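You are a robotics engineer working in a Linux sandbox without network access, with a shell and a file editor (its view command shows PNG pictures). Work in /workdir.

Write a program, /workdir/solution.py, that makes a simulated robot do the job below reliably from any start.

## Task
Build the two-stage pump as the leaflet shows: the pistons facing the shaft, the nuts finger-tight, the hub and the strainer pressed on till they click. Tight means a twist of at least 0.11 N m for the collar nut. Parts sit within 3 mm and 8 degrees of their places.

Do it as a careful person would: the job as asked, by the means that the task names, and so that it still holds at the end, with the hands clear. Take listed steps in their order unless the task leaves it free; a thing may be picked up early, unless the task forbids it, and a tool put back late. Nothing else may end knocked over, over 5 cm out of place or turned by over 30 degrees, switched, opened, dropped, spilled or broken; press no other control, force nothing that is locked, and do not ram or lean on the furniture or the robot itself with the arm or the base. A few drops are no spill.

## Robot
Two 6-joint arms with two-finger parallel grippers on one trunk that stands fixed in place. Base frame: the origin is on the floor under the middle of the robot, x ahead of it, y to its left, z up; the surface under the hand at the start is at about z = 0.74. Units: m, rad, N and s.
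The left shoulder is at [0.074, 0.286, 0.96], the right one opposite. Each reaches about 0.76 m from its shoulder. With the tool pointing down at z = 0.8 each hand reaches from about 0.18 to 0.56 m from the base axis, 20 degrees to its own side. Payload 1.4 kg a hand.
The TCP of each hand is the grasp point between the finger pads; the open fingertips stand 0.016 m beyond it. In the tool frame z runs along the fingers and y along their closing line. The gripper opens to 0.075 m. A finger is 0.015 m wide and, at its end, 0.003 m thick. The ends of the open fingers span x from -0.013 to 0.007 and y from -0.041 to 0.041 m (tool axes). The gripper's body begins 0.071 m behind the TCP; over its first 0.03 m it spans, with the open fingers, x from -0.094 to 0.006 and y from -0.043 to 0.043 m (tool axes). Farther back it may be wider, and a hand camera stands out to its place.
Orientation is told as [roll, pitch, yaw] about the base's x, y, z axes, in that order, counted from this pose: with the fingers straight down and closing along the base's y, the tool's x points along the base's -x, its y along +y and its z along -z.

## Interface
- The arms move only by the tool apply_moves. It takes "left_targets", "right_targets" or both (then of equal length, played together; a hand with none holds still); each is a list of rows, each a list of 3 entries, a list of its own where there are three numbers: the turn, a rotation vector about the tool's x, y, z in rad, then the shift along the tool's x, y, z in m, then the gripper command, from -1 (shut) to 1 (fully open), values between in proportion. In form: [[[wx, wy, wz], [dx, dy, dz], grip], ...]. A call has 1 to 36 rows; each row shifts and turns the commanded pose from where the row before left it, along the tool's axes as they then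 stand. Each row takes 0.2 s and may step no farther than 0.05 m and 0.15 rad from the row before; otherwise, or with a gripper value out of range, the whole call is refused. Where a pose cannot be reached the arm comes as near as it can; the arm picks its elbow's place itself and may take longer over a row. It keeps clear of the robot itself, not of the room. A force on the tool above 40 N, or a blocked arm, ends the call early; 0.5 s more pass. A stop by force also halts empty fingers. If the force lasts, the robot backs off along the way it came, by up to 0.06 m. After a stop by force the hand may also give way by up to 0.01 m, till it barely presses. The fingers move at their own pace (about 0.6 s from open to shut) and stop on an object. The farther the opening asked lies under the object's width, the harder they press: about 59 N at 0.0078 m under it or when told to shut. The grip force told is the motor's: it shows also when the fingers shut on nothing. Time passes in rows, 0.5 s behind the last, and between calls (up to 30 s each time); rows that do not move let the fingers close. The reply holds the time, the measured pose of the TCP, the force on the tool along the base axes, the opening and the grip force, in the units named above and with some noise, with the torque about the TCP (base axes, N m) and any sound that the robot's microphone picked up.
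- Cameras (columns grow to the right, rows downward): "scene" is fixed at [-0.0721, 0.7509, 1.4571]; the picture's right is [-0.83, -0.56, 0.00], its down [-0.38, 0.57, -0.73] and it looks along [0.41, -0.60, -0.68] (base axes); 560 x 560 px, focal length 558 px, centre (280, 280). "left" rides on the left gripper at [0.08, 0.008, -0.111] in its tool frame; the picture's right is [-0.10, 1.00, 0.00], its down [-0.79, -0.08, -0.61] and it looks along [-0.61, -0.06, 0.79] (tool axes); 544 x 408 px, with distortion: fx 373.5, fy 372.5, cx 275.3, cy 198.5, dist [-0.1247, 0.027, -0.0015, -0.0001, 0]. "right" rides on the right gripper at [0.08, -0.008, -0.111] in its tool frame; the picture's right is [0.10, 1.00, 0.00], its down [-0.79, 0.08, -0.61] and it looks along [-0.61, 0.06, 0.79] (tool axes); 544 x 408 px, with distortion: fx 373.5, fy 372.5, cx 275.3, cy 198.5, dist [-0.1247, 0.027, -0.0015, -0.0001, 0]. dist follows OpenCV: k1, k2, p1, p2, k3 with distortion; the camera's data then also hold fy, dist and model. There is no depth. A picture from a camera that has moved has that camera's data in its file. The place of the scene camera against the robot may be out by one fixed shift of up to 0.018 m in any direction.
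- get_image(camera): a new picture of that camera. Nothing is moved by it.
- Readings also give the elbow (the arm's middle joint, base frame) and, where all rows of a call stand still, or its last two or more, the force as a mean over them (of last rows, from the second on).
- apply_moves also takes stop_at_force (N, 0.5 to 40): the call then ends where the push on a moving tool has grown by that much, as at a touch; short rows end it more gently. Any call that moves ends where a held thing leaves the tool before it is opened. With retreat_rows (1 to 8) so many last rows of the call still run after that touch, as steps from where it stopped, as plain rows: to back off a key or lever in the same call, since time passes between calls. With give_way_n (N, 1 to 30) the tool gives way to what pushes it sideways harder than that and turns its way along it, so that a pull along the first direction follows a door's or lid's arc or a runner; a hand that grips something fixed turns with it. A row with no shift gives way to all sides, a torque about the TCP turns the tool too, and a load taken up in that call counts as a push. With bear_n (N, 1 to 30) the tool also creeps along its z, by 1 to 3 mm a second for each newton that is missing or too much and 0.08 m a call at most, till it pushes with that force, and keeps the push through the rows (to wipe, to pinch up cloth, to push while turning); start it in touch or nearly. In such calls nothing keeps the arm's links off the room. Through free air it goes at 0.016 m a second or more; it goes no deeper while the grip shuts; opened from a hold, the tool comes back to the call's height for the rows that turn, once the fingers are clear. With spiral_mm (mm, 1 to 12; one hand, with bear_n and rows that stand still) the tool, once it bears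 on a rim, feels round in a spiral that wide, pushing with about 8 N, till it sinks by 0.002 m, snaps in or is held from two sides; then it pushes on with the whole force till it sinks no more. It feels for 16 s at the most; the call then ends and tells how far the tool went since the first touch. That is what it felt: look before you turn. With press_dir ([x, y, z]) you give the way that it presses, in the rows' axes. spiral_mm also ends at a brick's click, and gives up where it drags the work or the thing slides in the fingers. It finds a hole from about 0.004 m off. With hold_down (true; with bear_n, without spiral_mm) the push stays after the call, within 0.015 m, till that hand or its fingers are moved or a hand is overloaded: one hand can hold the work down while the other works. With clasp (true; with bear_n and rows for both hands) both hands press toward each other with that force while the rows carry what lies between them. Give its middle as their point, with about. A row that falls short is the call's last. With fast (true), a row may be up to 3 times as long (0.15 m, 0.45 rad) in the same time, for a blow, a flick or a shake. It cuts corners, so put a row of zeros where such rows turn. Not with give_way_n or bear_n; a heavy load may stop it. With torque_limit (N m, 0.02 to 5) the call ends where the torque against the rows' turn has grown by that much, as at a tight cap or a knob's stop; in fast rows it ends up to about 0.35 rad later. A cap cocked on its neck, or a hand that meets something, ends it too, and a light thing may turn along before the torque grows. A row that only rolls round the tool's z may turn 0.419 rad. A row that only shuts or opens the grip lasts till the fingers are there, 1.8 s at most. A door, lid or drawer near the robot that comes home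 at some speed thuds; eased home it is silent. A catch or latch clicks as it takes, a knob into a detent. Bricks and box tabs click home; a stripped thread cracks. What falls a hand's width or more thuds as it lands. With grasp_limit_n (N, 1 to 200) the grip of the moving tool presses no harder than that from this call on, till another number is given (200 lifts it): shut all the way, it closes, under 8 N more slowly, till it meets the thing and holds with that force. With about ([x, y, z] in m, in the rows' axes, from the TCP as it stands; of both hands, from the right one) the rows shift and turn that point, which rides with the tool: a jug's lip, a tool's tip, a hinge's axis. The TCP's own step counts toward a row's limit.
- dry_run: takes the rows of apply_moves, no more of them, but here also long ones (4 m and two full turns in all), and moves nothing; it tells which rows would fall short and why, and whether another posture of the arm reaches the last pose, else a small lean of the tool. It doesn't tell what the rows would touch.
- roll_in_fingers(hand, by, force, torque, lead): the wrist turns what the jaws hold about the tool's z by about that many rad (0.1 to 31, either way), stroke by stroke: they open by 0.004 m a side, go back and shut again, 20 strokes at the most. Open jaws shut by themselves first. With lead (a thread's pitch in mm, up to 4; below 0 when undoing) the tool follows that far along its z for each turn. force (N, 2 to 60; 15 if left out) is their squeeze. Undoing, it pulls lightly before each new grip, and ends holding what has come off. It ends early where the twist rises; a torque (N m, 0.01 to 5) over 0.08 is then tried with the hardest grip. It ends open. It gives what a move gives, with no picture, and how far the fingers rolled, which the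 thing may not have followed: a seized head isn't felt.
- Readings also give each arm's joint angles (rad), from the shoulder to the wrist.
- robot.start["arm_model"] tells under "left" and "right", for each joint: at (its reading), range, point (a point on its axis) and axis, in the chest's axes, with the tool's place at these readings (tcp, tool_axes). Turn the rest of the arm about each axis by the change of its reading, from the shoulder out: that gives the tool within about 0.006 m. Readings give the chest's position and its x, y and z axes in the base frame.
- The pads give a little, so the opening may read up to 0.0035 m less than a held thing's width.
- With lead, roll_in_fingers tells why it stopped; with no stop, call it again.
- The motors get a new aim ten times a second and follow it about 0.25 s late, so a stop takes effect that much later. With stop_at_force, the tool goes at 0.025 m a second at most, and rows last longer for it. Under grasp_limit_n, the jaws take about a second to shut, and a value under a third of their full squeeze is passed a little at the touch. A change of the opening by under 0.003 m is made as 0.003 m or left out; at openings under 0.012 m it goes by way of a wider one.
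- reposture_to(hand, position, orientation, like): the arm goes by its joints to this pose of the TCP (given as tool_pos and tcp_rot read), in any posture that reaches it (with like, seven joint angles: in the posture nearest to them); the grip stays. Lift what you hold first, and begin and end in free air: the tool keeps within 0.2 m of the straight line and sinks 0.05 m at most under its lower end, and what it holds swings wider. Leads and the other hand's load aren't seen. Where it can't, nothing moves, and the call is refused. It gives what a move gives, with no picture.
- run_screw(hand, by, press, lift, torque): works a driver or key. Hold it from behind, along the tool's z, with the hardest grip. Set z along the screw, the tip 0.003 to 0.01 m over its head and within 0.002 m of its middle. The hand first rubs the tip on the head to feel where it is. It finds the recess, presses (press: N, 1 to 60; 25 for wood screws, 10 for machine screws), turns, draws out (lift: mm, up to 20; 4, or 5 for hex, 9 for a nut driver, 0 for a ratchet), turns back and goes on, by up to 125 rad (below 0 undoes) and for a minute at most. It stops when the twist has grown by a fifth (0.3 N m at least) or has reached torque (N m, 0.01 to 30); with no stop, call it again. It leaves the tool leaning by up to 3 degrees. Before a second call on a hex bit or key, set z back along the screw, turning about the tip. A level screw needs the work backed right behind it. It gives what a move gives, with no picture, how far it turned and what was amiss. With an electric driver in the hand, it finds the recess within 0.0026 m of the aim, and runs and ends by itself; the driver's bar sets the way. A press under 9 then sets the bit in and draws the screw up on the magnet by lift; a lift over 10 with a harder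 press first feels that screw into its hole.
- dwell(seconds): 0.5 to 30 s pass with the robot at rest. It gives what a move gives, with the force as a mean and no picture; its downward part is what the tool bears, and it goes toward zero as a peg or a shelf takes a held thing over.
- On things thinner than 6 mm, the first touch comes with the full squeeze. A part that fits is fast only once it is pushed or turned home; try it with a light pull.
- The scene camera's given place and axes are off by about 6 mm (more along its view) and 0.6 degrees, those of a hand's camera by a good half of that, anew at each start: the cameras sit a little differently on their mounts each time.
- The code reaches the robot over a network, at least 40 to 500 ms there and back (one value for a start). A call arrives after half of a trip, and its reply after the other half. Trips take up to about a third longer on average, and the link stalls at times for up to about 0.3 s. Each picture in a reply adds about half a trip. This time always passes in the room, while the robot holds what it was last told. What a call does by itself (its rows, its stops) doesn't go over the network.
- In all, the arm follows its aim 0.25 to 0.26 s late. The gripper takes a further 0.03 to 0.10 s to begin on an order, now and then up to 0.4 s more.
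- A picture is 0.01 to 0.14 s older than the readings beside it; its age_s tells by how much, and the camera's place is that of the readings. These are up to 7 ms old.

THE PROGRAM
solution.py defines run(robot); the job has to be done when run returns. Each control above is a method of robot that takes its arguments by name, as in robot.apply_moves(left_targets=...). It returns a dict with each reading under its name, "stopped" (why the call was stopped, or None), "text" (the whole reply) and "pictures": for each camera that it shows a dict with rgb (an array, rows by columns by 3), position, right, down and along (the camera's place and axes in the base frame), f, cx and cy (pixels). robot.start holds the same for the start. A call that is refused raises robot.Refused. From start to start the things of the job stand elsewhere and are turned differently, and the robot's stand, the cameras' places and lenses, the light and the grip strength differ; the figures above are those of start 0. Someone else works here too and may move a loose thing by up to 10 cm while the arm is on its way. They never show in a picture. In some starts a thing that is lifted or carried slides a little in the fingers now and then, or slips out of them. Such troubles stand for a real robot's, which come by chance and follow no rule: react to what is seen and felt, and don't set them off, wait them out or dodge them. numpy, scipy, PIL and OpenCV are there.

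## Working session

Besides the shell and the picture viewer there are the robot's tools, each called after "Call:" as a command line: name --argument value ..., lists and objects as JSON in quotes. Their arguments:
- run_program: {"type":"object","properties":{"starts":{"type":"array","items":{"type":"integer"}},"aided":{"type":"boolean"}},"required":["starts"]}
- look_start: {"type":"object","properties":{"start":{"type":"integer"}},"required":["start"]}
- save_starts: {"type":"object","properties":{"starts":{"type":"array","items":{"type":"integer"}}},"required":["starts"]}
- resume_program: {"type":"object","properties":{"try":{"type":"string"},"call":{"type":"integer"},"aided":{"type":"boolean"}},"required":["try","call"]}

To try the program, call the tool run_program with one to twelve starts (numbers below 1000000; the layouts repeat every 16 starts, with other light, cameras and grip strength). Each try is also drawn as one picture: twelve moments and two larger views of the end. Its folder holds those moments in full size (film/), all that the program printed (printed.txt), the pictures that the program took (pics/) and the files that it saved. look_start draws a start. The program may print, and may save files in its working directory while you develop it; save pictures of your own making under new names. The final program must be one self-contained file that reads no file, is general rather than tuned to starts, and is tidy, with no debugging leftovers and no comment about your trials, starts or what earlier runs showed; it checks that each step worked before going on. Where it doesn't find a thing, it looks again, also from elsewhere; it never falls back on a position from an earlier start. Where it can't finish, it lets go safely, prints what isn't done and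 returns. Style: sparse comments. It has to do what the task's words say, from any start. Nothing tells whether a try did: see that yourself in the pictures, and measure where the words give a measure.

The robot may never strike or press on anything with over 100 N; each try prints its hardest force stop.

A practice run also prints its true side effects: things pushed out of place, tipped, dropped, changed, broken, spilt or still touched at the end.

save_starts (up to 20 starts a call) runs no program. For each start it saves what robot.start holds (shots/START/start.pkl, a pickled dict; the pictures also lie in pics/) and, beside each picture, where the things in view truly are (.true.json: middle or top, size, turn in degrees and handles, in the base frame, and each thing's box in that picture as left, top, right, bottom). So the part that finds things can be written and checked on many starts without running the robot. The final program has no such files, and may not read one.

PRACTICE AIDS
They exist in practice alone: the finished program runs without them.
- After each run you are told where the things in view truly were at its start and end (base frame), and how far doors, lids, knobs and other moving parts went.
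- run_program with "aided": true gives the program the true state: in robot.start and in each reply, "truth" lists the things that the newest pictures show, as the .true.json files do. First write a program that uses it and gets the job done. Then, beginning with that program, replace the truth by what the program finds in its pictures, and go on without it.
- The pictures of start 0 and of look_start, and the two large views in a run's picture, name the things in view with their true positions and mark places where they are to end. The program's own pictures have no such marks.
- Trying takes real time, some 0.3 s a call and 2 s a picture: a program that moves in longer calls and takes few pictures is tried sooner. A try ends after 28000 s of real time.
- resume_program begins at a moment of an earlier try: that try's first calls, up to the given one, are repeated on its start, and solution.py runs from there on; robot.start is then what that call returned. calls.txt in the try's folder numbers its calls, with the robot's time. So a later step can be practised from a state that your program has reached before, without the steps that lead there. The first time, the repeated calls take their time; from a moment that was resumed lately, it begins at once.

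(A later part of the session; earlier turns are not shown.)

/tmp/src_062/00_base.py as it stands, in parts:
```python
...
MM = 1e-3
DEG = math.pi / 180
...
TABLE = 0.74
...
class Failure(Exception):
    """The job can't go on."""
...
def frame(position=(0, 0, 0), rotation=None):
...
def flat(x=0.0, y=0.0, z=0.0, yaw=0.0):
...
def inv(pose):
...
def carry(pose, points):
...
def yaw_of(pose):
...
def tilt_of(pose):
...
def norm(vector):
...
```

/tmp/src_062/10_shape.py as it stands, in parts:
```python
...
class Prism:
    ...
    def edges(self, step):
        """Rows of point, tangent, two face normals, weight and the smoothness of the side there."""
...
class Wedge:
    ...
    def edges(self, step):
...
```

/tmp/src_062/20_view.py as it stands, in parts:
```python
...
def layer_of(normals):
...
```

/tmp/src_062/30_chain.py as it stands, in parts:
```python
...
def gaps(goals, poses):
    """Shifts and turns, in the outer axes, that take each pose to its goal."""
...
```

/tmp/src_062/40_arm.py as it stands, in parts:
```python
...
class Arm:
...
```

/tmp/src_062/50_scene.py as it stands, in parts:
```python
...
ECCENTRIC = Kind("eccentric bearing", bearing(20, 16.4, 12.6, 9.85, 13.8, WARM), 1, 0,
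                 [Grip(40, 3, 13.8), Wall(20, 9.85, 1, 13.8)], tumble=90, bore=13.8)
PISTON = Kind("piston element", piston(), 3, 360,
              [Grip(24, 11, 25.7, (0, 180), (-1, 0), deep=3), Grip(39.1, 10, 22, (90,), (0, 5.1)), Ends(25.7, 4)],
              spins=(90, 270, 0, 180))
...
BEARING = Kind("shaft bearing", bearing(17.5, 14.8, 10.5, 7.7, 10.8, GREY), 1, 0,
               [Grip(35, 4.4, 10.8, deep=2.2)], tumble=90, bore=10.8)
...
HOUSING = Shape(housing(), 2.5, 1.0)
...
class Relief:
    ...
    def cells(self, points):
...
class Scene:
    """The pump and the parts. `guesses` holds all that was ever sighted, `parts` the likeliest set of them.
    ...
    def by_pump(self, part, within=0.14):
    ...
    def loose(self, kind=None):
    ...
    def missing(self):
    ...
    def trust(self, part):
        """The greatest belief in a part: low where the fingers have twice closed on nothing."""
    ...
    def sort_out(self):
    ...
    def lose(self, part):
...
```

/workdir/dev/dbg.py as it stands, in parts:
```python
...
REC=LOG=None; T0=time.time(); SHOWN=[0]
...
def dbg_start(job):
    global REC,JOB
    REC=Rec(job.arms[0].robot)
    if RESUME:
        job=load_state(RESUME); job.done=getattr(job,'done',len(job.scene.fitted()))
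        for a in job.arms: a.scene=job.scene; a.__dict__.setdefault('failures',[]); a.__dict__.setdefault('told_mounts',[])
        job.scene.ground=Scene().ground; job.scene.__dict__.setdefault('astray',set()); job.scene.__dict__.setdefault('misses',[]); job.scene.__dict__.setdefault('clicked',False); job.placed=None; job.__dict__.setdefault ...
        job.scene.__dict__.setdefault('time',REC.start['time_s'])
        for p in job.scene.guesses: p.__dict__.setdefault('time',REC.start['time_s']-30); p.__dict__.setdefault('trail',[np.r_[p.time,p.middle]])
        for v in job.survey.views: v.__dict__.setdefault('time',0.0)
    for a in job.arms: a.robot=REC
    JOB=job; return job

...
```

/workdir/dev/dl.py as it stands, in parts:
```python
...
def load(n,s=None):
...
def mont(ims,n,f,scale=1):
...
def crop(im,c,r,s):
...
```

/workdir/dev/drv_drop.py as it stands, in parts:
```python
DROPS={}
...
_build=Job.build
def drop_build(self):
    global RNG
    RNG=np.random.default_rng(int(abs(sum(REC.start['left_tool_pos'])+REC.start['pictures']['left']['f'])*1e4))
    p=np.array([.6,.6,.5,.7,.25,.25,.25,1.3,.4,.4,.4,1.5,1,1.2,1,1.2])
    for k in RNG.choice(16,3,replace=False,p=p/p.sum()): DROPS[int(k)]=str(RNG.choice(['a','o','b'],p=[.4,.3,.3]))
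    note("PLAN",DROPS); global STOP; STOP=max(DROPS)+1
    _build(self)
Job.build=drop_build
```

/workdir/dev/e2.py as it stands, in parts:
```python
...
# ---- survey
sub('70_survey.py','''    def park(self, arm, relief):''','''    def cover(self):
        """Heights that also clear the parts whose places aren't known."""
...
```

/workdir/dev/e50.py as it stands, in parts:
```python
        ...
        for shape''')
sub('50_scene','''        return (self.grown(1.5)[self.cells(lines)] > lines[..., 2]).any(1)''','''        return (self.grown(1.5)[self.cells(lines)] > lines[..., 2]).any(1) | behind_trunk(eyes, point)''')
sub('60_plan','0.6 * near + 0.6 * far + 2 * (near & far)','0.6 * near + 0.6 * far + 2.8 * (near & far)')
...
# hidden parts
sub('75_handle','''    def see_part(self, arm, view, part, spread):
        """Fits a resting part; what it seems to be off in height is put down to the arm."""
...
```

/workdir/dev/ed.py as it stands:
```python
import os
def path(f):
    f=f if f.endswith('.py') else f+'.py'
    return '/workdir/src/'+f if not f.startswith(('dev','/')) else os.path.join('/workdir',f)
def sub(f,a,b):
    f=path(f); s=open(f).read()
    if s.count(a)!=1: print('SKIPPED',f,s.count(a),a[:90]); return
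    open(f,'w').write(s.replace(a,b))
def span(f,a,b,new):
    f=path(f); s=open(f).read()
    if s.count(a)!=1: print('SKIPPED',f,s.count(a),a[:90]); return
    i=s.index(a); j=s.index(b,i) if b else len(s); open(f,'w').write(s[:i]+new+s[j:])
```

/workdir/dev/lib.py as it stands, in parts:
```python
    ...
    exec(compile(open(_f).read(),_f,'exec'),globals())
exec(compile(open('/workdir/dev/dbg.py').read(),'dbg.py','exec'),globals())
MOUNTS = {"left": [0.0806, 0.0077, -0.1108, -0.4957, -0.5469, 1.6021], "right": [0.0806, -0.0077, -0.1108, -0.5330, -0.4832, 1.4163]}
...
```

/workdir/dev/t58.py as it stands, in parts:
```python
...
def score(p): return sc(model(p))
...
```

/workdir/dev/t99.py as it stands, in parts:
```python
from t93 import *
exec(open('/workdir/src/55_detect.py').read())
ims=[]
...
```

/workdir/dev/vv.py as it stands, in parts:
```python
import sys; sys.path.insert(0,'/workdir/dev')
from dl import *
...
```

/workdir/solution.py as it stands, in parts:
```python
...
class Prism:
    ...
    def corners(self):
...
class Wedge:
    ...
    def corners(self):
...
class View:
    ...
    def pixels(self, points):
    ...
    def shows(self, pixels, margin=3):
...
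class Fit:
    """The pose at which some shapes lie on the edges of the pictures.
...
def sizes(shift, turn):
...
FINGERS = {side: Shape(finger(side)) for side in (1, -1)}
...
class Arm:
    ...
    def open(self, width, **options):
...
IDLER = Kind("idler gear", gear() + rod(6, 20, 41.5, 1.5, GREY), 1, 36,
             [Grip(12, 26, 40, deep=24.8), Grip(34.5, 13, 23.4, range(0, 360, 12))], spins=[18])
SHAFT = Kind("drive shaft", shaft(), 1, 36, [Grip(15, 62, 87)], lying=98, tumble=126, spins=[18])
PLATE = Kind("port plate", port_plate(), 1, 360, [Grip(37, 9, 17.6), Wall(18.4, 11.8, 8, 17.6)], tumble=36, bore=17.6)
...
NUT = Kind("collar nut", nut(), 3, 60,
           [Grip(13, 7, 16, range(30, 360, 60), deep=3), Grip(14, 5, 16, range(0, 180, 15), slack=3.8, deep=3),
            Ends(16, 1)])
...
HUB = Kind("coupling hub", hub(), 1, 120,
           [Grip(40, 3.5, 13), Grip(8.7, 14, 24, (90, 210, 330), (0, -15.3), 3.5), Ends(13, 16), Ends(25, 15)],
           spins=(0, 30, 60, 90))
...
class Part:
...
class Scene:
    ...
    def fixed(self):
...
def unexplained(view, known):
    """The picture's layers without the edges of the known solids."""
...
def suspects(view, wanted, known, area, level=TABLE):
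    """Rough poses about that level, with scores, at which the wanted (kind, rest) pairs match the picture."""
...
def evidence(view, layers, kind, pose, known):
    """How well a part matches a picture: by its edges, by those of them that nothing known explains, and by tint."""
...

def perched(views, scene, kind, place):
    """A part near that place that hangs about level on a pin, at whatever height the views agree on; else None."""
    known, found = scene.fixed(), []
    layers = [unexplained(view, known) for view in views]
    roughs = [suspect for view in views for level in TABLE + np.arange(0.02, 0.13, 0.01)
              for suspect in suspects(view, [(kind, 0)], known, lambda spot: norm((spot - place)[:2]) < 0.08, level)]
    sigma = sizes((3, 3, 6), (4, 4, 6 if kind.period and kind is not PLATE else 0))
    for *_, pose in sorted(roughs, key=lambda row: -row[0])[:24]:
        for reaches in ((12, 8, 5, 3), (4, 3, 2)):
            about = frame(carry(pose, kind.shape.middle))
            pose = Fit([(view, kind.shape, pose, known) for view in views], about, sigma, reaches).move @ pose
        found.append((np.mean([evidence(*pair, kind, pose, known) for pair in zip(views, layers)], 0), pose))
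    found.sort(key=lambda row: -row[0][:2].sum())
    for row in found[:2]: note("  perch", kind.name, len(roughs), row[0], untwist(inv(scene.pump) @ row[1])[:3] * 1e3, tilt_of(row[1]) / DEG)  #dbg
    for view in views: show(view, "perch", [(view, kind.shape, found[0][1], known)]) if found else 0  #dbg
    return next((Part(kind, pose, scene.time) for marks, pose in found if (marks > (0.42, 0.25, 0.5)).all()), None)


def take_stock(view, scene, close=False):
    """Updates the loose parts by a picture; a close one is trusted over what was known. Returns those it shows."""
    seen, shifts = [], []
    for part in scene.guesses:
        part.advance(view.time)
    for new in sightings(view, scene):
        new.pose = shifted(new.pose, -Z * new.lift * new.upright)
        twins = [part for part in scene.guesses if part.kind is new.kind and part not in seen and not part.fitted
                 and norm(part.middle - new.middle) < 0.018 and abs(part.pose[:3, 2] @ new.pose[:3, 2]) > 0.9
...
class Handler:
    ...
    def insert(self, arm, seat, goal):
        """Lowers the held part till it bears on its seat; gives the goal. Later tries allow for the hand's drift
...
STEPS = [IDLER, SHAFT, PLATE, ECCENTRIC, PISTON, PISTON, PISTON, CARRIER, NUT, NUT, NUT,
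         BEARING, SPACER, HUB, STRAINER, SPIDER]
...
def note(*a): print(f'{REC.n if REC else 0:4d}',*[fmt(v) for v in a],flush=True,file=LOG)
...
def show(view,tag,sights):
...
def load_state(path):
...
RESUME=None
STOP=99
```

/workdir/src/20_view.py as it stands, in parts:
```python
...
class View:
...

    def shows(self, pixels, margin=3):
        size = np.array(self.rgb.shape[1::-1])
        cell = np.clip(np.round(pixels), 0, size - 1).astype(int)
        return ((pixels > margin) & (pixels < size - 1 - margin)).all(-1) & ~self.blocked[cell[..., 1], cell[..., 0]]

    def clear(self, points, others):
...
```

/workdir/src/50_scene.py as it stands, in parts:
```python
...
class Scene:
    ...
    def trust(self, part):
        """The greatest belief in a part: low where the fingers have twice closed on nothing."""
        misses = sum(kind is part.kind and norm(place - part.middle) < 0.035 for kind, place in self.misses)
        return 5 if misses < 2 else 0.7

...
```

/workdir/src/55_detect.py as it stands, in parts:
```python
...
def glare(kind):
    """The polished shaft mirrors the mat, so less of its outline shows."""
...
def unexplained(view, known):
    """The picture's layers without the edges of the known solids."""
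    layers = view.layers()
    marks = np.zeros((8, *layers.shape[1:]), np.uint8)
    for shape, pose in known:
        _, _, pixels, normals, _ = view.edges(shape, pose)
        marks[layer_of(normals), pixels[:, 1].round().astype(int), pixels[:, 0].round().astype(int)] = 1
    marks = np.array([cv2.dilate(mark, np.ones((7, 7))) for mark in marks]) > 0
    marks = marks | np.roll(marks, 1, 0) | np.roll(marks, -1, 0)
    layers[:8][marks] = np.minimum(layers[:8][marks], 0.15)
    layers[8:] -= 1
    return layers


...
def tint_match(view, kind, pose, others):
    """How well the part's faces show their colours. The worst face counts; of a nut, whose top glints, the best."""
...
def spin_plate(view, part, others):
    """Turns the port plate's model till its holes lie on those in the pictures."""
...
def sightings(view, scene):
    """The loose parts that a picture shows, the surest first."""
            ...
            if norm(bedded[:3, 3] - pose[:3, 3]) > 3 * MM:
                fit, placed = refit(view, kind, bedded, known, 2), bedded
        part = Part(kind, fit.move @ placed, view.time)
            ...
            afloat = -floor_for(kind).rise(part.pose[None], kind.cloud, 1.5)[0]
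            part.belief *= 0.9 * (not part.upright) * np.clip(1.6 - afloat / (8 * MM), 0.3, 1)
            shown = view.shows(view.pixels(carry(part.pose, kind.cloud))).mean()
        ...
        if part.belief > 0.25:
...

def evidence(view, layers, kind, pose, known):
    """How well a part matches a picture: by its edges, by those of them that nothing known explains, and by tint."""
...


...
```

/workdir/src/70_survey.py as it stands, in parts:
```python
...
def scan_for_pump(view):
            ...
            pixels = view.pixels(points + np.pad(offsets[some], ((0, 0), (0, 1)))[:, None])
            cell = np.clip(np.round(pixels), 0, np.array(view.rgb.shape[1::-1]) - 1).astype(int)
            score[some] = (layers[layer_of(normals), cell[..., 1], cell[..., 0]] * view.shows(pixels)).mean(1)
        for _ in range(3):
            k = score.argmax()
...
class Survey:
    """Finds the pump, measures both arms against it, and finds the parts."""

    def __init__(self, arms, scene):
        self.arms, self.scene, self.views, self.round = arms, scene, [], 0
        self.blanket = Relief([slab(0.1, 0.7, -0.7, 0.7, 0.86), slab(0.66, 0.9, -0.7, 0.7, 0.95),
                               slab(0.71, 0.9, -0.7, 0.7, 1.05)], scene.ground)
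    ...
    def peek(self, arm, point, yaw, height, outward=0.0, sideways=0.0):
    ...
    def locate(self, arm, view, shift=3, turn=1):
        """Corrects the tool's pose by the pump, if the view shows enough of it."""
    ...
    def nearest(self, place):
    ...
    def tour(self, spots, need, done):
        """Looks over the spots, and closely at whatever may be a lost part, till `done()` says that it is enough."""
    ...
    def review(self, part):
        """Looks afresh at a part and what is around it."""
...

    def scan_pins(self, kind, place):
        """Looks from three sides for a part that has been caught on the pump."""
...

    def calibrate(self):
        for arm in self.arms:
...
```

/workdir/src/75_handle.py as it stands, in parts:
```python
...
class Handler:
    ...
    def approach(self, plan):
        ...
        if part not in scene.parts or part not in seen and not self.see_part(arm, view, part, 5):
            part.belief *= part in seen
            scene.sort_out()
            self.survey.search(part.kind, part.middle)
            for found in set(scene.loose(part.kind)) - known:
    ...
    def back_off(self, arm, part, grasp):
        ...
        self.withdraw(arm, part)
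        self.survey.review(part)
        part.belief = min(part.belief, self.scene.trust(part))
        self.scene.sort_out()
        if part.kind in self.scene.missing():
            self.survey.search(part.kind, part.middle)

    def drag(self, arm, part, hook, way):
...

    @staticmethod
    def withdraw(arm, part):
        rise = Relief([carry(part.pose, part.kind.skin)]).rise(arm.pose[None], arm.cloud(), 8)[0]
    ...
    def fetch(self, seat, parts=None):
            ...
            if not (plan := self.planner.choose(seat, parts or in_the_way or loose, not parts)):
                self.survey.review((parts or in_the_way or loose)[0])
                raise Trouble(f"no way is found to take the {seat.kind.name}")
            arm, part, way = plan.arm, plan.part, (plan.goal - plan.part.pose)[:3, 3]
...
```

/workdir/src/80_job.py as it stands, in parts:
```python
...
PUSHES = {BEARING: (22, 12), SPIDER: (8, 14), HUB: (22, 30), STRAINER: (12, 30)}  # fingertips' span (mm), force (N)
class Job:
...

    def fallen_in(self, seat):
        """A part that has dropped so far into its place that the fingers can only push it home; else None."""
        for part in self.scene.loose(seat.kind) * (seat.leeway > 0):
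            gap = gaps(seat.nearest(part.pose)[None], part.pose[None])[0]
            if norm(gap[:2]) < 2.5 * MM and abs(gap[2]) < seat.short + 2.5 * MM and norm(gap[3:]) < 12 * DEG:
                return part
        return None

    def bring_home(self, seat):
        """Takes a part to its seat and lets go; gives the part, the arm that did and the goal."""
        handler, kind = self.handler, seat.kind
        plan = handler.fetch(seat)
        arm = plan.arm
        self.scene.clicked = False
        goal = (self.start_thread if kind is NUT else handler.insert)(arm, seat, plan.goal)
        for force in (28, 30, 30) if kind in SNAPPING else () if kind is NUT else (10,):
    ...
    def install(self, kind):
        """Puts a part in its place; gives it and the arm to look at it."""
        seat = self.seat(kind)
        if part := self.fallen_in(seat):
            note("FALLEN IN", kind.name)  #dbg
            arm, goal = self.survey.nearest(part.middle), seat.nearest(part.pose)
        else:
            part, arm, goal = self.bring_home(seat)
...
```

```bash
cd /workdir; cat > /tmp/e3.py <<'E'
import sys; sys.path.insert(0,'/workdir/dev')
from ed import *
span('55_detect','def perched(views','def take_stock(view, scene','''def perched(views, scene, seat):
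    """The part that the views show in its seat, or hanging about level over it at whatever height; else None."""
    kind, known, found, place = seat.kind, scene.fixed(), [], seat.goals[0, :3, 3]
    layers = [unexplained(view, known) for view in views]
    roughs = [suspect for view in views for level in TABLE + np.arange(0.02, 0.13, 0.01)
              for suspect in suspects(view, [(kind, 0)], known, lambda spot: norm((spot - place)[:2]) < 0.06, level)]
    poses = [pose for *_, pose in sorted(roughs, key=lambda row: -row[0])[:16]]
    yaws = np.arange(0, kind.period, 15 * DEG) if kind in (IDLER, SHAFT, NUT, HUB) else [0]
    poses += [seat.goals[0] @ flat(z=lift, yaw=yaw) for lift in np.arange(0, seat.mouth + 4 * MM, 4 * MM) for yaw in yaws]
    sigma = sizes((2, 2, 4), (4, 4, 6 if kind.period and kind is not PLATE else 0))
    for pose in poses:
        for reaches in ((9, 5, 3), (4, 3, 2)):
            about = frame(carry(pose, kind.shape.middle))
            pose = Fit([(view, kind.shape, pose, known) for view in views], about, sigma, reaches).move @ pose
        found.append((np.mean([evidence(*pair, kind, pose, known) for pair in zip(views, layers)], 0), pose))
    found.sort(key=lambda row: -row[0][:2].sum())
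    for row in found[:1]: note("  perch", kind.name, len(roughs), row[0], (row[1] - seat.goals[0])[:3, 3] * 1e3, tilt_of(row[1]) / DEG)  #dbg
    for view in views: show(view, "perch", [(view, kind.shape, found[0][1], known)]) if found else 0  #dbg
    return next((Part(kind, pose, scene.time) for marks, pose in found if (marks > (0.42, 0.25, 0.5)).all()), None)


''')
E
python /tmp/e3.py; grep -n -A4 "^def flat" src/00_base.py; ./mk dbg; cat > dev/perch.py <<'E'
import sys,glob,pickle,re,types,os
sys.path.insert(0,'/workdir'); import numpy as np
import solution as S
from solution import *
S.show=lambda *a:None
def mkview(f):
    v=pickle.load(open(f,'rb')); w=object.__new__(View); w.rgb=v['rgb']; w.pose=v['pose']; w.focal,w.centre,w.dist=v['cam']['focal'],v['cam']['centre'],v['cam']['dist']
    w._slopes=w._tints=None; w.tool=v['tool']; w.opening=v['opening']; keep=w.pose; w.pose=v['mount']
    mask=np.zeros(w.rgb.shape[:2],np.uint8)
    for side,shape in FINGERS.items():
        for wedge in shape.pieces:
            cv2.fillConvexPoly(mask,cv2.convexHull(np.round(w.pixels(wedge.corners()*MM+Y*side*w.opening/2)).astype(np.int32)),1)
    w.blocked=cv2.dilate(mask,np.ones((5,5),np.uint8))>0; w.pose=keep; return w
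def cases(s):
    d=f'/workdir/runs/064_start{s}'; state=0
    for l in open(d+'/log.txt'):
        if m:=re.match(r'\s*(\d+) STATE (\d+) ',l): state=int(m[2])
        if m:=re.match(r'\s*(\d+) DROP (.*) (.)$',l): yield d,state,int(m[1]),m[2],m[3]
if __name__=='__main__':
  for s in sys.argv[1:]:
    for d,state,n,name,how in cases(s):
        S.REC=types.SimpleNamespace(n=0); job=load_state(f'{d}/state_{state or "survey"}.pkl'); S.REC=None
        seat=job.seat(STEPS[state]); place=seat.goals[0,:3,3]+Z*0.01
        vs=[mkview(f) for f in sorted(glob.glob(d+'/v/*_pump.pkl')) if n<int(f.split('/')[-1][:4])<n+32]
        vs=[v for v in vs if v.shows(v.pixels(place+0.015*np.array([X,Y,-X,-Y]))).all() and norm(place-v.pose[:3,3])<0.32][:3]
        print(s,n,name,how,len(vs),end=' ')
        if len(vs)>1: print('  ->',bool(perched(vs,job.scene,seat)))
        else: print()
E
cd dev; (python perch.py 175 176 177 178 179 180 > /tmp/p1.txt 2>&1 &  python perch.py 181 182 183 184 185 186 > /tmp/p2.txt 2>&1; wait); cat /tmp/p1.txt /tmp/p2.txt | grep -v "^  -> True" | cut -c1-170; python vv.py 064_start186 703:stock 705:stock 708:stock -s 1.4 -n 2 2>&1 | tail -2; tail -3 vv.py
```

```text
52:def flat(x=0.0, y=0.0, z=0.0, yaw=0.0):
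53-    return frame((x, y, z), rot(Z * yaw))
54-
55-
56-def twist(vector):
3135 lines
175 373 bearing carrier a 3    0   perch bearing carrier 6 [0.512 0.481 0.997] [-0.7 -2.8 15.7] 0.717
175 654 shaft bearing o 3    0   perch shaft bearing 0 [0.308 0.074 0.542] [-0.5 -2.4 1.3] 5.78
  -> False
175 775 bronze spacer a 3    0   perch bronze spacer 0 [0.257 0.065 0.586] [3.3 3.0 1.5] 4.25
  -> False
176 95 idler gear b 3    0   perch idler gear 5 [0.482 0.378 1.000] [0.314 -0.371 1.320] 0.706
176 585 shaft bearing a 3    0   perch shaft bearing 12 [0.478 0.309 0.953] [-11.1 -11.3 -2.9] 4.38
176 693 coupling hub o 1 
177 442 collar nut a 3    0   perch collar nut 0 [0.182 0.067 0.935] [-3.9 -1.4 1.2] 6.31
  -> False
177 637 shaft bearing a 2    0   perch shaft bearing 0 [0.712 0.162 0.725] [-0.193 -0.241 0.031] 1.13
  -> False
178 135 drive shaft b 3    0   perch drive shaft 8 [0.472 0.325 0.968] [0.1 0.7 1.7] 0.576
178 195 port plate a 3    0   perch port plate 0 [0.704 0.636 0.972] [0.6 -0.6 42.4] 13.3
179 259 piston element o 3    0   perch piston element 0 [0.129 0.058 0.900] [-1.5 3.4 -0.6] 10.4
  -> False
179 445 bearing carrier a 3    0   perch bearing carrier 0 [0.659 0.481 0.997] [2.9 -0.0 13.0] 11.1
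179 691 shaft bearing o 3    0   perch shaft bearing 0 [0.773 0.193 0.929] [-0.130 0.245 0.070] 0.767
  -> False
180 546 bronze spacer o 3    0   perch bronze spacer 0 [0.234 0.074 0.240] [0.9 1.8 -1.9] 0.775
  -> False
181 208 eccentric bearing o 3    0   perch eccentric bearing 0 [0.185 0.084 0.550] [-0.772 0.343 -1.491] 7.93
  -> False
181 624 bearing carrier o 3    0   perch bearing carrier 0 [0.619 0.398 0.981] [0.619 -0.267 1.414] 0.171
181 1287 bronze spacer a 3    0   perch bronze spacer 0 [0.513 0.263 0.938] [-0.267 -0.528 0.361] 2.18
182 196 eccentric bearing b 3    0   perch eccentric bearing 0 [0.531 0.258 0.904] [-0.304 0.256 -1.139] 1.8
183 529 collar nut b 3    0   perch collar nut 7 [0.561 0.311 1.000] [-0.3 -0.0 8.0] 1.92
183 628 shaft bearing o 3    0   perch shaft bearing 0 [0.413 0.096 0.279] [-0.287 -0.796 0.506] 0.882
  -> False
183 809 bronze spacer b 3    0   perch bronze spacer 0 [0.482 0.212 0.954] [-0.324 -0.233 -0.192] 1.54
  -> False
184 185 port plate a 3    0   perch port plate 0 [0.700 0.473 0.990] [-0.199 -0.291 1.112] 0.459
185 624 shaft bearing b 3    0   perch shaft bearing 0 [0.699 0.215 0.861] [-2.1 0.4 0.1] 2.09
  -> False
186 378 piston element a 3    0   perch piston element 0 [0.269 0.125 0.792] [-0.9 0.2 44.4] 0.519
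  -> False
186 693 shaft bearing b 1 
3
        if 0<=u[0]<im.shape[1] and 0<=u[1]<im.shape[0]: im[u[1]:u[1]+1+(s>2.5),u[0]:u[0]+1+(s>2.5)]=(255,255,0)
    cv2.putText(im,f.split('/')[-1][:-4],(3,12),0,.4,(255,80,255),1); ims.append(im)
mont(ims,int(opt['-n']),'/workdir/tmp/v.png'); print(len(ims))
```

```bash
cd /workdir; awk '/DROP shaft bearing/{f=1} f' runs/064_start176/log.txt | grep -v "  pump\|views" | head -9 | cut -c1-150; cat > dev/perch2.py <<'E'
from perch import *
import collections
res=collections.defaultdict(list); got=[]
def note(*a):
    if a[0]=='  perch': got.append(a)
S.note=note
for d in sys.argv[1:]:
    d='/workdir/runs/'+d
    for state in range(1,16):
        if not os.path.exists(f'{d}/state_{state}.pkl'): continue
        S.REC=types.SimpleNamespace(n=0); job=load_state(f'{d}/state_{state}.pkl'); n=S.REC.n; S.REC=None
        seat=job.seat(STEPS[state]); place=seat.goals[0,:3,3]+Z*0.01
        vs=[mkview(f) for f in sorted(glob.glob(d+'/v/*_pump.pkl')) if n-3<=int(f.split('/')[-1][:4])<=n]
        vs=[v for v in vs if v.shows(v.pixels(place+0.012*np.array([X,Y,-X,-Y]))).all()][-1:]
        if vs:
            perched(vs,job.scene,seat); a=got[-1]; res[a[1]].append(a[3])
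for k,v in res.items():
    v=np.array(v); print(k,len(v),'max',v.max(0),'worst',v[v[:,:2].sum(1).argmax()],'pass',(v>(0.42,0.14,0.6)).all(1).sum())
E
cd dev; (python perch2.py 062_start16{3,4,5,6,7,8} > /tmp/p1.txt 2>&1 &  python perch2.py 062_start1{69,70,72,73,74} 061_start151 > /tmp/p2.txt 2>&1; wait); cat /tmp/p1.txt /tmp/p2.txt | cut -c1-170
```

```text
 585 DROP shaft bearing a
 589 TROUBLE test drop 
 589 SEARCH shaft bearing [0.444 0.094 0.915]
 595 shaft bearing left 2.64 False tool [4.4 3.6] [0.426 0.082 0.844] 35
 597   seen shaft bearing drive spider [-0.3 0.9 0.0 -64.3 -30.8 -352.8]
 597 shaft bearing left 2.58 False tool [3.7 0.7] [0.425 0.082 0.844] 35
 599   seen gear board shaft bearing [0.4 0.1 -0.7 15.7 0.3 -7.6]
 601   part 0.733 0.714 189 [0.0 -0.0 -0.0 -2.9 -0.4 -13.9]
 607   closed 33.4 35 0 [1.246 1.069 -0.192 -1.309 -1.013 -0.865] [-1.6 0.0 0.7]
drive shaft 6 max [0.23 0.11 1.  ] worst [0.23 0.11 1.  ] pass 0
port plate 6 max [0.44 0.1  0.05] worst [0.44 0.1  0.03] pass 0
eccentric bearing 6 max [0.21 0.1  0.55] worst [0.21 0.1  0.51] pass 0
piston element 11 max [0.49 0.52 1.  ] worst [0.49 0.52 1.  ] pass 1
bearing carrier 6 max [0.17 0.11 0.2 ] worst [0.17 0.1  0.09] pass 0
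collar nut 12 max [0.48 0.18 1.  ] worst [0.48 0.11 1.  ] pass 0
shaft bearing 4 max [0.57 0.12 0.09] worst [0.57 0.12 0.09] pass 0
bronze spacer 6 max [0.35 0.18 0.7 ] worst [0.35 0.17 0.1 ] pass 0
coupling hub 6 max [0.22 0.19 1.  ] worst [0.22 0.15 0.09] pass 0
drive shaft 6 max [0.25 0.13 1.  ] worst [0.23 0.13 1.  ] pass 0
port plate 6 max [0.44 0.11 0.03] worst [0.44 0.11 0.03] pass 0
eccentric bearing 6 max [0.25 0.1  0.56] worst [0.25 0.1  0.28] pass 0
piston element 10 max [0.35 0.41 1.  ] worst [0.35 0.41 0.83] pass 0
bearing carrier 6 max [0.16 0.09 0.12] worst [0.16 0.09 0.05] pass 0
collar nut 10 max [0.23 0.34 1.  ] worst [0.23 0.34 0.79] pass 0
shaft bearing 2 max [0.53 0.11 0.09] worst [0.53 0.11 0.06] pass 0
bronze spacer 6 max [0.36 0.19 0.66] worst [0.36 0.17 0.11] pass 0
coupling hub 6 max [0.22 0.27 1.  ] worst [0.14 0.27 1.  ] pass 0
```

View /workdir/tmp/v.png

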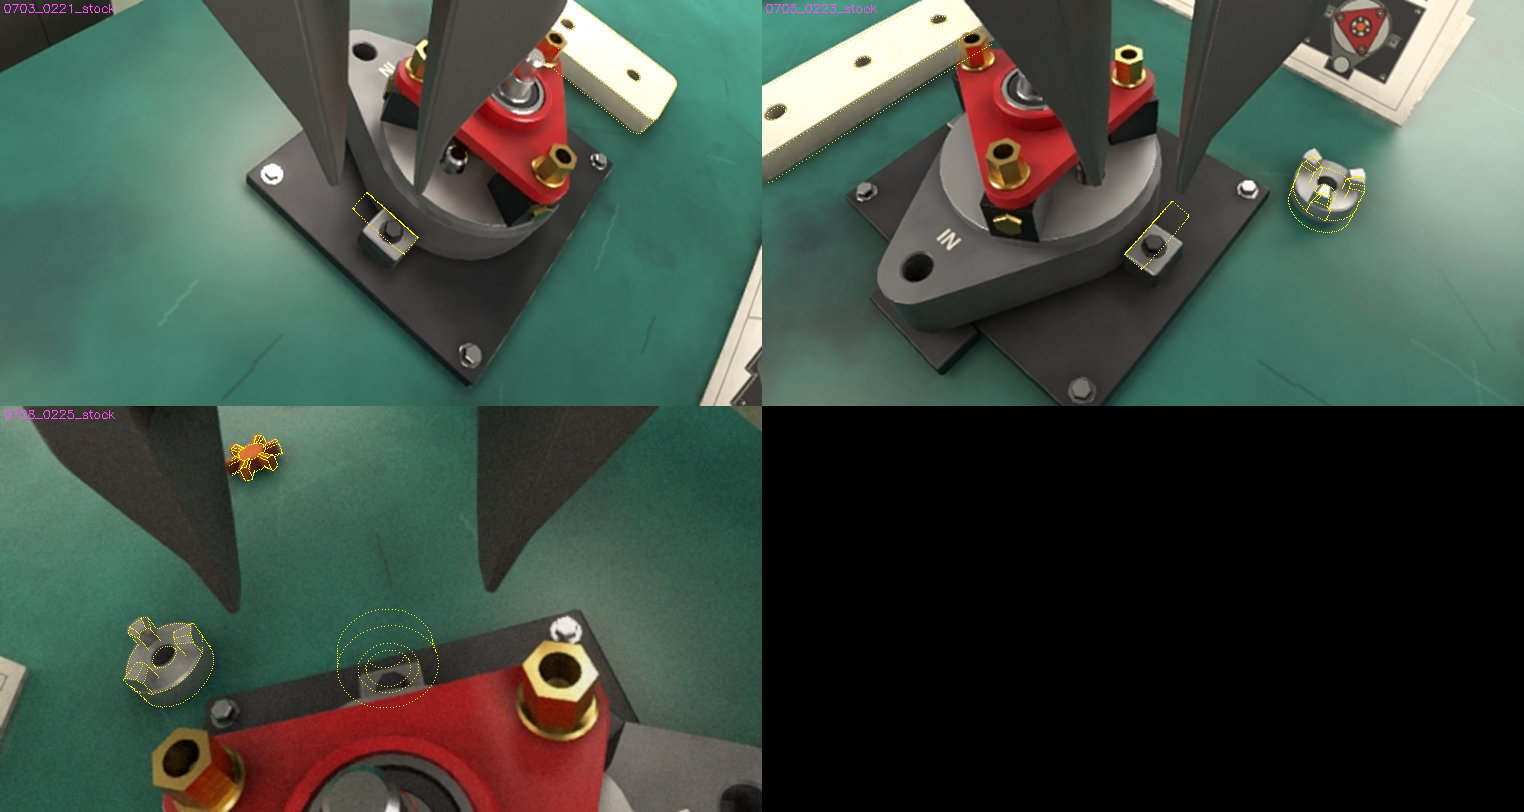

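```bash
cd /workdir; cat > /tmp/e4.py <<'E'
import sys; sys.path.insert(0,'/workdir/dev')
from ed import *
sub('20_view','''    def shows(self, pixels, margin=3):
        size = np.array(self.rgb.shape[1::-1])
        cell = np.clip(np.round(pixels), 0, size - 1).astype(int)
        return ((pixels > margin) & (pixels < size - 1 - margin)).all(-1) & ~self.blocked[cell[..., 1], cell[..., 0]]
''','''    def cells(self, pixels):
        """The rows and columns of the nearest pixels of the picture."""
        cell = np.clip(np.round(pixels), 0, np.array(self.rgb.shape[1::-1]) - 1).astype(int)
        return cell[..., 1], cell[..., 0]

    def shows(self, pixels, margin=3):
        size = np.array(self.rgb.shape[1::-1])
        return ((pixels > margin) & (pixels < size - 1 - margin)).all(-1) & ~self.blocked[self.cells(pixels)]
''')
sub('55_detect','''        marks[layer_of(normals), pixels[:, 1].round().astype(int), pixels[:, 0].round().astype(int)] = 1
''','''        marks[(layer_of(normals), *view.cells(pixels))] = 1
''')
sub('70_survey','''            cell = np.clip(np.round(pixels), 0, np.array(view.rgb.shape[1::-1]) - 1).astype(int)
            score[some] = (layers[layer_of(normals), cell[..., 1], cell[..., 0]] * view.shows(pixels)).mean(1)
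''','''            score[some] = (layers[(layer_of(normals), *view.cells(pixels))] * view.shows(pixels)).mean(1)
''')
span('55_detect','def evidence(view','def take_stock(view, scene','''def novelty(view, layers, shape, pose, others):
    """How well a shape's outline lies on the edges of the `unexplained` layers."""
    _, _, pixels, normals, weight = view.edges(shape, pose, others)
    return weight @ layers[(layer_of(normals), *view.cells(pixels))] / (weight.sum() + 5)


def evidence(view, layers, kind, pose, known):
    """How well a part matches a picture: by its edges, by those of them that nothing known explains, and by tint."""
    fit = Fit([(view, kind.shape, pose, known)], frame(pose[:3, 3]), sizes(0.7, 0), (3, 2))
    match, pose = min(fit.quality, fit.weakest + 0.12) + glare(kind), fit.move @ pose
    return match, novelty(view, layers, kind.shape, pose, known), tint_match(view, kind, pose, known)


def perched(views, scene, seat):
    """The part that the views show in its seat, or caught about level over it at whatever height; else None."""
    kind, known, goal, found = seat.kind, scene.fixed(), seat.goals[0], []
    layers = [unexplained(view, known) for view in views]
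    roughs = [suspect for view in views for level in TABLE + np.arange(0.02, 0.13, 0.01) for suspect
              in suspects(view, [(kind, 0)], known, lambda spot: norm(spot[:2] - goal[:2, 3]) < 0.06, level)]
    poses = [pose for *_, pose in sorted(roughs, key=lambda row: -row[0])[:16]]
    for yaw in np.arange(0, kind.period, 15 * DEG) if kind in (IDLER, SHAFT, NUT, HUB) else [0]:
        poses += [goal @ flat(z=lift, yaw=yaw) for lift in np.arange(0, seat.mouth + 4 * MM, 4 * MM)]
    sigma = sizes((2, 2, 4), (4, 4, 6 if kind.period and kind is not PLATE else 0))
    for pose in poses:
        for reaches in ((9, 5, 3), (4, 3, 2)):
            about = frame(carry(pose, kind.shape.middle))
            pose = Fit([(view, kind.shape, pose, known) for view in views], about, sigma, reaches).move @ pose
        cloud = carry(pose, kind.cloud)
        sunk = (scene.floor.heights[scene.floor.cells(cloud)] > cloud[:, 2] + 4 * MM).mean()
        if sunk < 0.1 or norm((pose - goal)[:2, 3]) < 3 * MM:
            found.append((np.mean([evidence(*pair, kind, pose, known) for pair in zip(views, layers)], 0), pose))
    found.sort(key=lambda row: -row[0][:2].sum())
    for row in found[:1]: note("  perch", kind.name, len(roughs), row[0], (row[1] - goal)[:3, 3] * 1e3, tilt_of(row[1]) / DEG)  #dbg
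    for view in views: show(view, "perch", [(view, kind.shape, found[0][1], known)]) if found else 0  #dbg
    return next((Part(kind, pose, scene.time) for marks, pose in found if (marks > (0.42, 0.14, 0.6)).all()), None)


''')
span('70_survey','    def scan_pins(self','    def calibrate(self):','''    def scan_seat(self):
        """Looks from three sides for a part that has dropped into the seat or been caught over it."""
        kind, place = self.seat.kind, self.seat.goals[0, :3, 3] + Z * self.seat.mouth / 2
        arm, views = self.nearest(place), []
        for yaw in (-60, 0, 60):
            if view := self.peek(arm, place, yaw, 0.93):
                self.locate(arm, view)
                views.append(view)
        if len(views) > 1 and (part := perched(views, self.scene, self.seat)):
            for view in views * (kind is PLATE):
                spin_plate(view, part, self.scene.fixed())
            self.scene.guesses.append(part)
            self.scene.sort_out()

    def search(self, kind, place):
        """Looks for a part that has gone: in the seat if it was near, around its last place, then everywhere."""
        def done():
            return kind not in self.scene.missing()

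        self.scene.astray.add(kind)
        note("SEARCH", kind.name, place)  #dbg
        due = self.seat and self.seat.kind is kind
        scans = [due and norm(place[:2] - self.seat.goals[0, :2, 3]) < 0.1, False, False, due]
        areas = [self.spots(place[:2], (span, span)) for span in (0.08, 0.15)] + [self.spots()] * 2
        for scan, spots in zip(scans, areas):
            if scan and not done():
                self.scan_seat()
            if done() or len(spots) and self.tour(spots, np.full(len(spots), 1.3), done):
                return
        if not self.scene.loose(kind):
            raise Failure(f"no {kind.name} can be found")

    def distrust(self, part):
        """Lowers the belief in a part whose place has misled too often, and then looks for it elsewhere."""
        part.belief = min(part.belief, self.scene.trust(part))
        self.scene.sort_out()
        if part.kind in self.scene.missing():
            self.search(part.kind, part.middle)

''')
sub('70_survey','''    """Finds the pump, measures both arms against it, and finds the parts."""

    def __init__(self, arms, scene):
        self.arms, self.scene, self.views, self.round = arms, scene, [], 0
''','''    """Finds the pump, measures both arms against it, and finds the parts. `seat` is the one to be filled next."""

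    def __init__(self, arms, scene):
        self.arms, self.scene, self.views, self.round, self.seat = arms, scene, [], 0, None
''')
sub('75_handle','''        self.survey.review(part)
        part.belief = min(part.belief, self.scene.trust(part))
        self.scene.sort_out()
        if part.kind in self.scene.missing():
            self.survey.search(part.kind, part.middle)
''','''        self.survey.review(part)
        self.survey.distrust(part)
''')
sub('75_handle','''            part.belief *= part in seen
''','''            part.belief *= part in seen
            scene.misses += [(part.kind, part.middle)] * (not part.upright and scene.by_pump(part))
''')
sub('75_handle','''                self.survey.review((parts or in_the_way or loose)[0])
''','''                part = (parts or in_the_way or loose)[0]
                self.scene.misses += [(part.kind, part.middle)] * (not part.upright)
                self.survey.review(part)
                self.survey.distrust(part)
''')
sub('50_scene','"""The greatest belief in a part: low where the fingers have twice closed on nothing."""','"""The greatest belief in a part: low at a place that has twice been tried in vain."""')
span('80_job','    def fallen_in(self, seat):','    def bring_home(self','''    def fallen_in(self, seat):
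        """A part that has dropped into its seat by itself, or so far that a push takes it home; else None."""
        kind = seat.kind
        for part in self.scene.loose(kind) * (kind is not NUT):
            gap = gaps(seat.nearest(part.pose)[None], part.pose[None])[0]
            deep = abs(gap[2]) < 2.5 * MM + seat.short * (kind in PUSHES)
            if deep and norm(gap[:2]) < 2.5 * MM and part.upright and abs(gap[5]) < (5 if kind is PISTON else 20) * DEG:
                return part
        return None

''')
sub('80_job','''        arm = plan.arm
        self.scene.clicked = False
        goal =''','''        arm, self.scene.clicked = plan.arm, False
        goal =''')
sub('80_job','''        seat = self.seat(kind)
        if part := self.fallen_in(seat):
            note("FALLEN IN", kind.name)  #dbg
            arm, goal = self.survey.nearest(part.middle), seat.nearest(part.pose)
''','''        seat = self.survey.seat = self.seat(kind)
        if part := self.fallen_in(seat):
            note("FALLEN IN", kind.name)  #dbg
            arm, self.scene.clicked = self.survey.nearest(part.middle), False
            goal = flat(*seat.nearest(part.pose)[:3, 3], yaw_of(part.pose))
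''')
sub('dev/dbg.py',"job.scene.ground=Scene().ground;","job.scene.ground=Scene().ground; job.survey.__dict__.setdefault('seat',None);")
E
python /tmp/e4.py; ./mk dbg; cat > dev/phan.py <<'E'
from perch import *
# novelty of tilted sightings by the pump
import collections
for s in sys.argv[1:]:
  for d,state,n,name,how in cases(s):
    S.REC=types.SimpleNamespace(n=0); job=load_state(f'{d}/state_{state or "survey"}.pkl'); S.REC=None
    kind=STEPS[state]; sc=job.scene; sc.lose(sc.loose(kind)[0]) if kind.count==1 else 0; sc.astray={kind}
    out=[]
    for f in [f for f in sorted(glob.glob(d+'/v/*_stock.pkl')) if n<int(f.split('/')[-1][:4])<n+24][:7]:
        v=mkview(f); v.time=0; L=unexplained(v,sc.fixed())
        for p in sightings(v,sc):
            if p.kind is kind and not p.upright and sc.by_pump(p):
                out.append('%s t%d b%.2f n%.2f'%((carry(inv(sc.pump),p.middle)*1e3).round().astype(int),tilt_of(p.pose)/DEG,p.belief,novelty(v,L,kind.shape,p.pose,sc.fixed())))
    if out: print(s,name,' | '.join(out),flush=True)
E
cd dev; (python phan.py 175 176 177 179 180 > /tmp/p1.txt 2>&1 &  python phan.py 181 182 183 185 186 > /tmp/p2.txt 2>&1; wait); cat /tmp/p1.txt /tmp/p2.txt | sed 's/  */ /g' | cut -c1-330; python perch.py 176 177 178 | cut -c1-150
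```

```text
3157 lines
175 bearing carrier [82 7 52] t49 b0.25 n0.41 | [-2 -3 95] t21 b0.32 n0.40
175 shaft bearing [ -3 -82 43] t56 b0.43 n0.43 | [-15 -74 45] t75 b0.46 n0.51 | [-18 -9 121] t61 b0.31 n0.16 | [-12 17 105] t96 b0.57 n0.13 | [-20 -76 44] t69 b0.37 n0.54 | [ 7 32 100] t34 b0.28 n0.45 | [-17 -74 44] t76 b0.52 n0.50
176 shaft bearing [-21 -13 104] t10 b1.36 n0.36 | [-22 -13 104] t10 b1.36 n0.42
176 coupling hub [132 44 12] t176 b0.97 n0.62 | [130 44 12] t179 b1.03 n0.73 | [131 45 12] t179 b0.92 n0.70
177 collar nut [-77 -60 20] t72 b0.34 n0.48 | [-73 -55 20] t116 b0.43 n0.50 | [-72 -50 20] t132 b0.39 n0.52 | [-73 -56 20] t115 b0.42 n0.48
177 shaft bearing [ -9 -78 41] t62 b0.38 n0.37 | [-13 -75 42] t71 b0.46 n0.53
179 piston element [129 -26 12] t90 b0.70 n0.59
179 bearing carrier [ 1 -18 115] t31 b0.33 n0.38
179 shaft bearing [ 10 -75 42] t73 b0.63 n0.57 | [ 0 -75 46] t74 b0.61 n0.50
181 eccentric bearing [-10 76 47] t76 b0.77 n0.54 | [-17 77 44] t74 b0.59 n0.57
182 eccentric bearing [-20 70 42] t85 b0.41 n0.48 | [-33 -26 73] t91 b0.30 n0.13 | [-20 74 42] t78 b0.57 n0.57
183 collar nut [-23 -64 56] t58 b0.26 n0.23 | [ 5 51 95] t6 b0.66 n0.55
183 shaft bearing [ 13 -70 67] t34 b0.63 n0.60 | [ -1 -73 45] t77 b0.57 n0.43 | [ 79 115 7] t45 b0.45 n0.33 | [ -4 10 114] t77 b0.76 n0.41 | [-22 68 37] t84 b0.50 n0.50 | [ 7 16 100] t83 b0.65 n0.53 | [ 0 -75 46] t73 b0.65 n0.51
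185 shaft bearing [ 8 -81 43] t57 b0.52 n0.47
186 piston element [-31 131 18] t145 b0.35 n0.45
186 shaft bearing [ -4 -81 44] t60 b0.54 n0.49
176 95 idler gear b 3    0   perch idler gear 5 [0.482 0.378 1.000] [0.314 -0.371 1.320] 0.706
  -> True
176 585 shaft bearing a 3    0   perch shaft bearing 12 [0.351 0.014 0.239] [-1.1 0.4 1.6] 2.85
  -> False
176 693 coupling hub o 1 
177 442 collar nut a 3    0   perch collar nut 0 [0.182 0.067 0.935] [-3.9 -1.4 1.2] 6.31
  -> False
177 637 shaft bearing a 2    0   perch shaft bearing 0 [0.712 0.162 0.725] [-0.193 -0.241 0.031] 1.13
  -> True
178 135 drive shaft b 3    0   perch drive shaft 8 [0.472 0.325 0.968] [0.1 0.7 1.7] 0.576
  -> True
178 195 port plate a 3    0   perch port plate 0 [0.704 0.636 0.972] [0.6 -0.6 42.4] 13.3
  -> True
```

```bash
cd /workdir; grep -n -A22 "^def housing" src/25_parts.py; grep -n -A12 "^class Prism" src/10_shape.py; cat > dev/clamp.py <<'E'
from perch import *
from dl import mont, crop
ims=[]
for f in ['064_start186/v/0703_*_stock.pkl','064_start186/v/0705_*_stock.pkl','064_start182/v/0207_*_stock.pkl','064_start181/v/0218_*_stock.pkl','064_start175/v/0660_*_stock.pkl','064_start185/v/0640_*_stock.pkl']:
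    f=glob.glob('/workdir/runs/'+f)[0]; v=mkview(f); pump=pickle.load(open(f,'rb'))['pump']
    c=[v.pixels(carry(pump,np.array([[0,s*75,30.]])*MM))[0] for s in (1,-1)]
    c=c[0] if '18'in f and f.split('start')[1][:3] in('182','181') else c[1]
    im=crop(v.rgb,c,42,5); px=v.edges(HOUSING,pump)[2]
    for u in np.round((c+42-px)*5).astype(int):
        if 0<=u[0]<418 and 0<=u[1]<418: im[u[1]:u[1]+2,u[0]:u[0]+2]=(255,255,0)
    ims.append(im)
mont(ims,3,'/workdir/tmp/v.png')
E
cd dev; python clamp.py
```

```text
27:def housing():
28-    pieces = [Prism(box(-85, 85, -100, 100), 0, 10, GREY, rims=(0.4, 1)),
29-              Prism(box(-112, -80, -29.5, 29.5), 0, 10, GREY, rims=(0.4, 1)),
30-              Prism(around(circle(62), circle(19.2, (-87.6, 0))), 9, 45.8, GREY, rims=(0, 1)),
31-              hole(circle(7.2, (-88, 0)), 20, 45.8, rims=(0, 1))]
32-    for centre in ((0, 0), (0, -30)):
33-        pieces += [hole(circle(18.3, centre), 31.7, 45.8, rims=(0.5, 1)),
34-                   hole(circle(6.4, centre), 15, 31.7, rims=(0, 1))]
35-    pieces += [Prism(circle(3.5, polar(STUD_RING, angle)), 30, 95.2) for angle in STUDS]
36-    for side in (1, -1):
37-        pieces += [Prism(circle(6.5, (74.1 * side, y)), 9, 12.6, rims=(0, 0.5), sides=0) for y in (89.1, -89.1)]
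38-        pieces.append(Prism(box(-12.3, 12.3, *sorted([50 * side, 84 * side])), 9, 26.5, rims=(0, 1)))
39-    return pieces
40-
41-
42-def shaft():
43-    return gear() + [Prism(circle(11.3), 20, 41.6), Prism(circle(9.6, (1.5, 0)), 35, 55.3),
44-                     Prism(circle(7.45), 50, 87.6, GREY)] + rod(6, 80, 100, 1.5, GREY)
45-
46-
47-def port_plate():
48-    pieces = [Prism(circle(58), 0, 7, GREY, rims=(0.5, 1)), Prism(circle(18.4), 7, 17.6, WARM),
49-              hole(circle(11.8), 0, 17.6, rims=(0.5, 1)), hole(circle(6.45, (0, -30)), 0, 7, rims=(0.5, 1))]
24:class Prism:
25-    def __init__(self, outline, z0, z1, colour=None, cut=False, pose=None, rims=(1, 1), sides=1):
26-        self.outline, self.z0, self.z1 = np.asarray(outline, float), z0, z1
27-        self.colour, self.cut, self.rims, self.sides = colour, cut, rims, sides
28-        self.pose = np.eye(4) if pose is None else pose
29-        self.origin = self.outline.min(0) - 1
30-        self.mask = np.zeros(tuple((np.ptp(self.outline, axis=0) * 5 + 11).astype(int))[::-1], np.uint8)
31-        cv2.fillPoly(self.mask, [np.round((self.outline - self.origin) * 80).astype(np.int32)], 1, shift=4)
32-
33-    def corners(self):
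34-        return carry(self.pose, np.vstack([np.c_[self.outline, np.full(len(self.outline), z)]
35-                                           for z in (self.z0, self.z1)]))
36-
```

View /workdir/tmp/v.png

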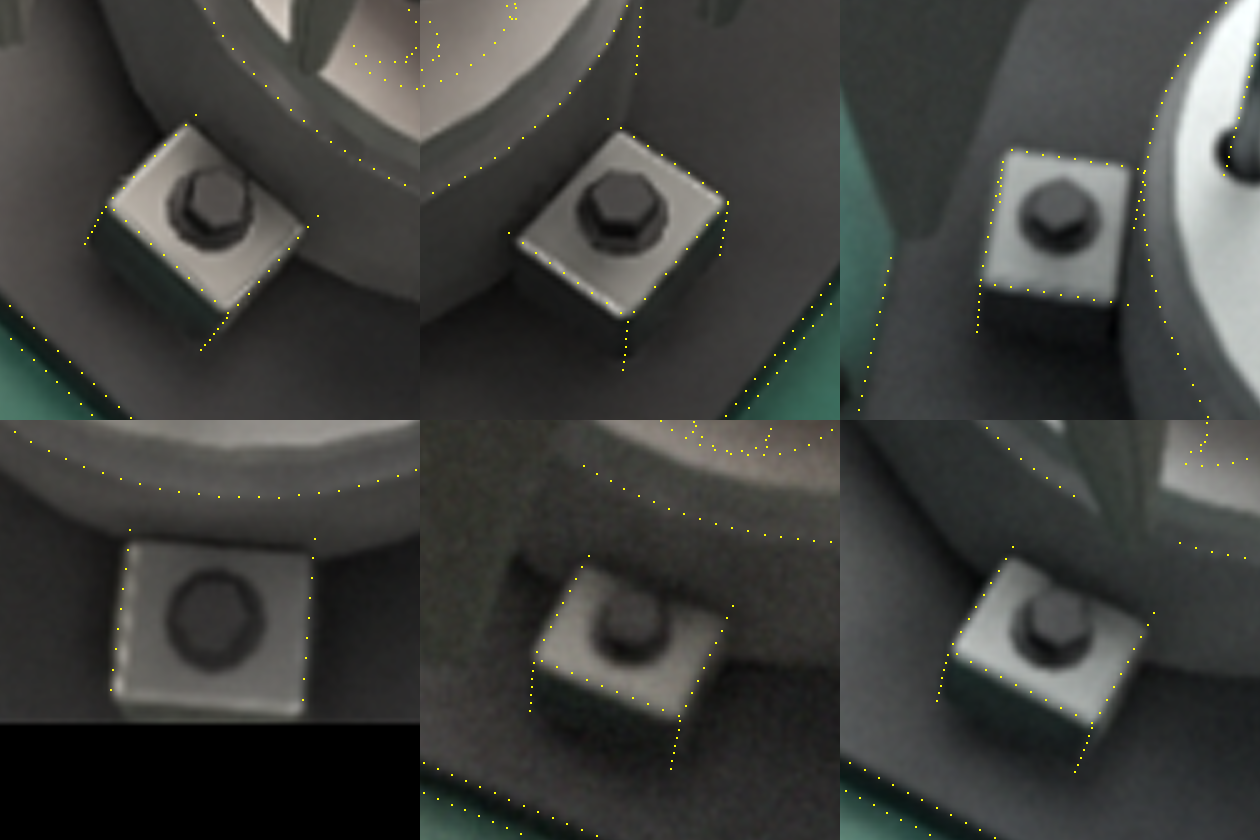

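```bash
cd /workdir; cat > /tmp/e5.py <<'E'
import sys; sys.path.insert(0,'/workdir/dev')
from ed import *
sub('50_scene','''    @staticmethod
    def in_reach(spot):''','''    def on_clamp(self, part):
        """Whether a ring would have to balance on one of the housing's clamps, which look like one on its edge."""
        x, y, z = np.abs(carry(inv(self.pump), part.middle)) / MM
        return part.kind in (ECCENTRIC, BEARING) and x < 26 and 64 < y < 90 and z > 33

    @staticmethod
    def in_reach(spot):''')
sub('55_detect','part.belief *= 0.9 * (not part.upright) * np.clip(1.6 - afloat / (8 * MM), 0.3, 1)',
 'part.belief *= 0.9 * (not part.upright and not scene.on_clamp(part))\n            part.belief *= np.clip(1.6 - afloat / (8 * MM), 0.3, 1)')
sub('dev/dbg.py','    if RESUME:','    if RESUME and REC.start["time_s"]>1:')
span('dev/drv_drop.py','    p=np.array([.6','    _build(self)','''    global STOP
    if self.done: DROPS.update({k:'b' for k in range(11,16)})
    else: STOP=5; DROPS.update({k:str(RNG.choice(['a','b'],p=[.3,.7])) for k in range(5)})
    note("PLAN",DROPS)
    look=Arm.look
    def timed(arm):
        if time.time()-T0>720: raise Failure("test time is up")
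        return look(arm)
    Arm.look=timed
''')
E
python /tmp/e5.py; ./mk dbg drv_drop -r 064_start185:11
```

```text
064_start185 [' 586 STATE 11 real 1227 s sim 1.08e+03 rss 241 max 241\n']
UNDEFINED align RNG
3196 lines
```

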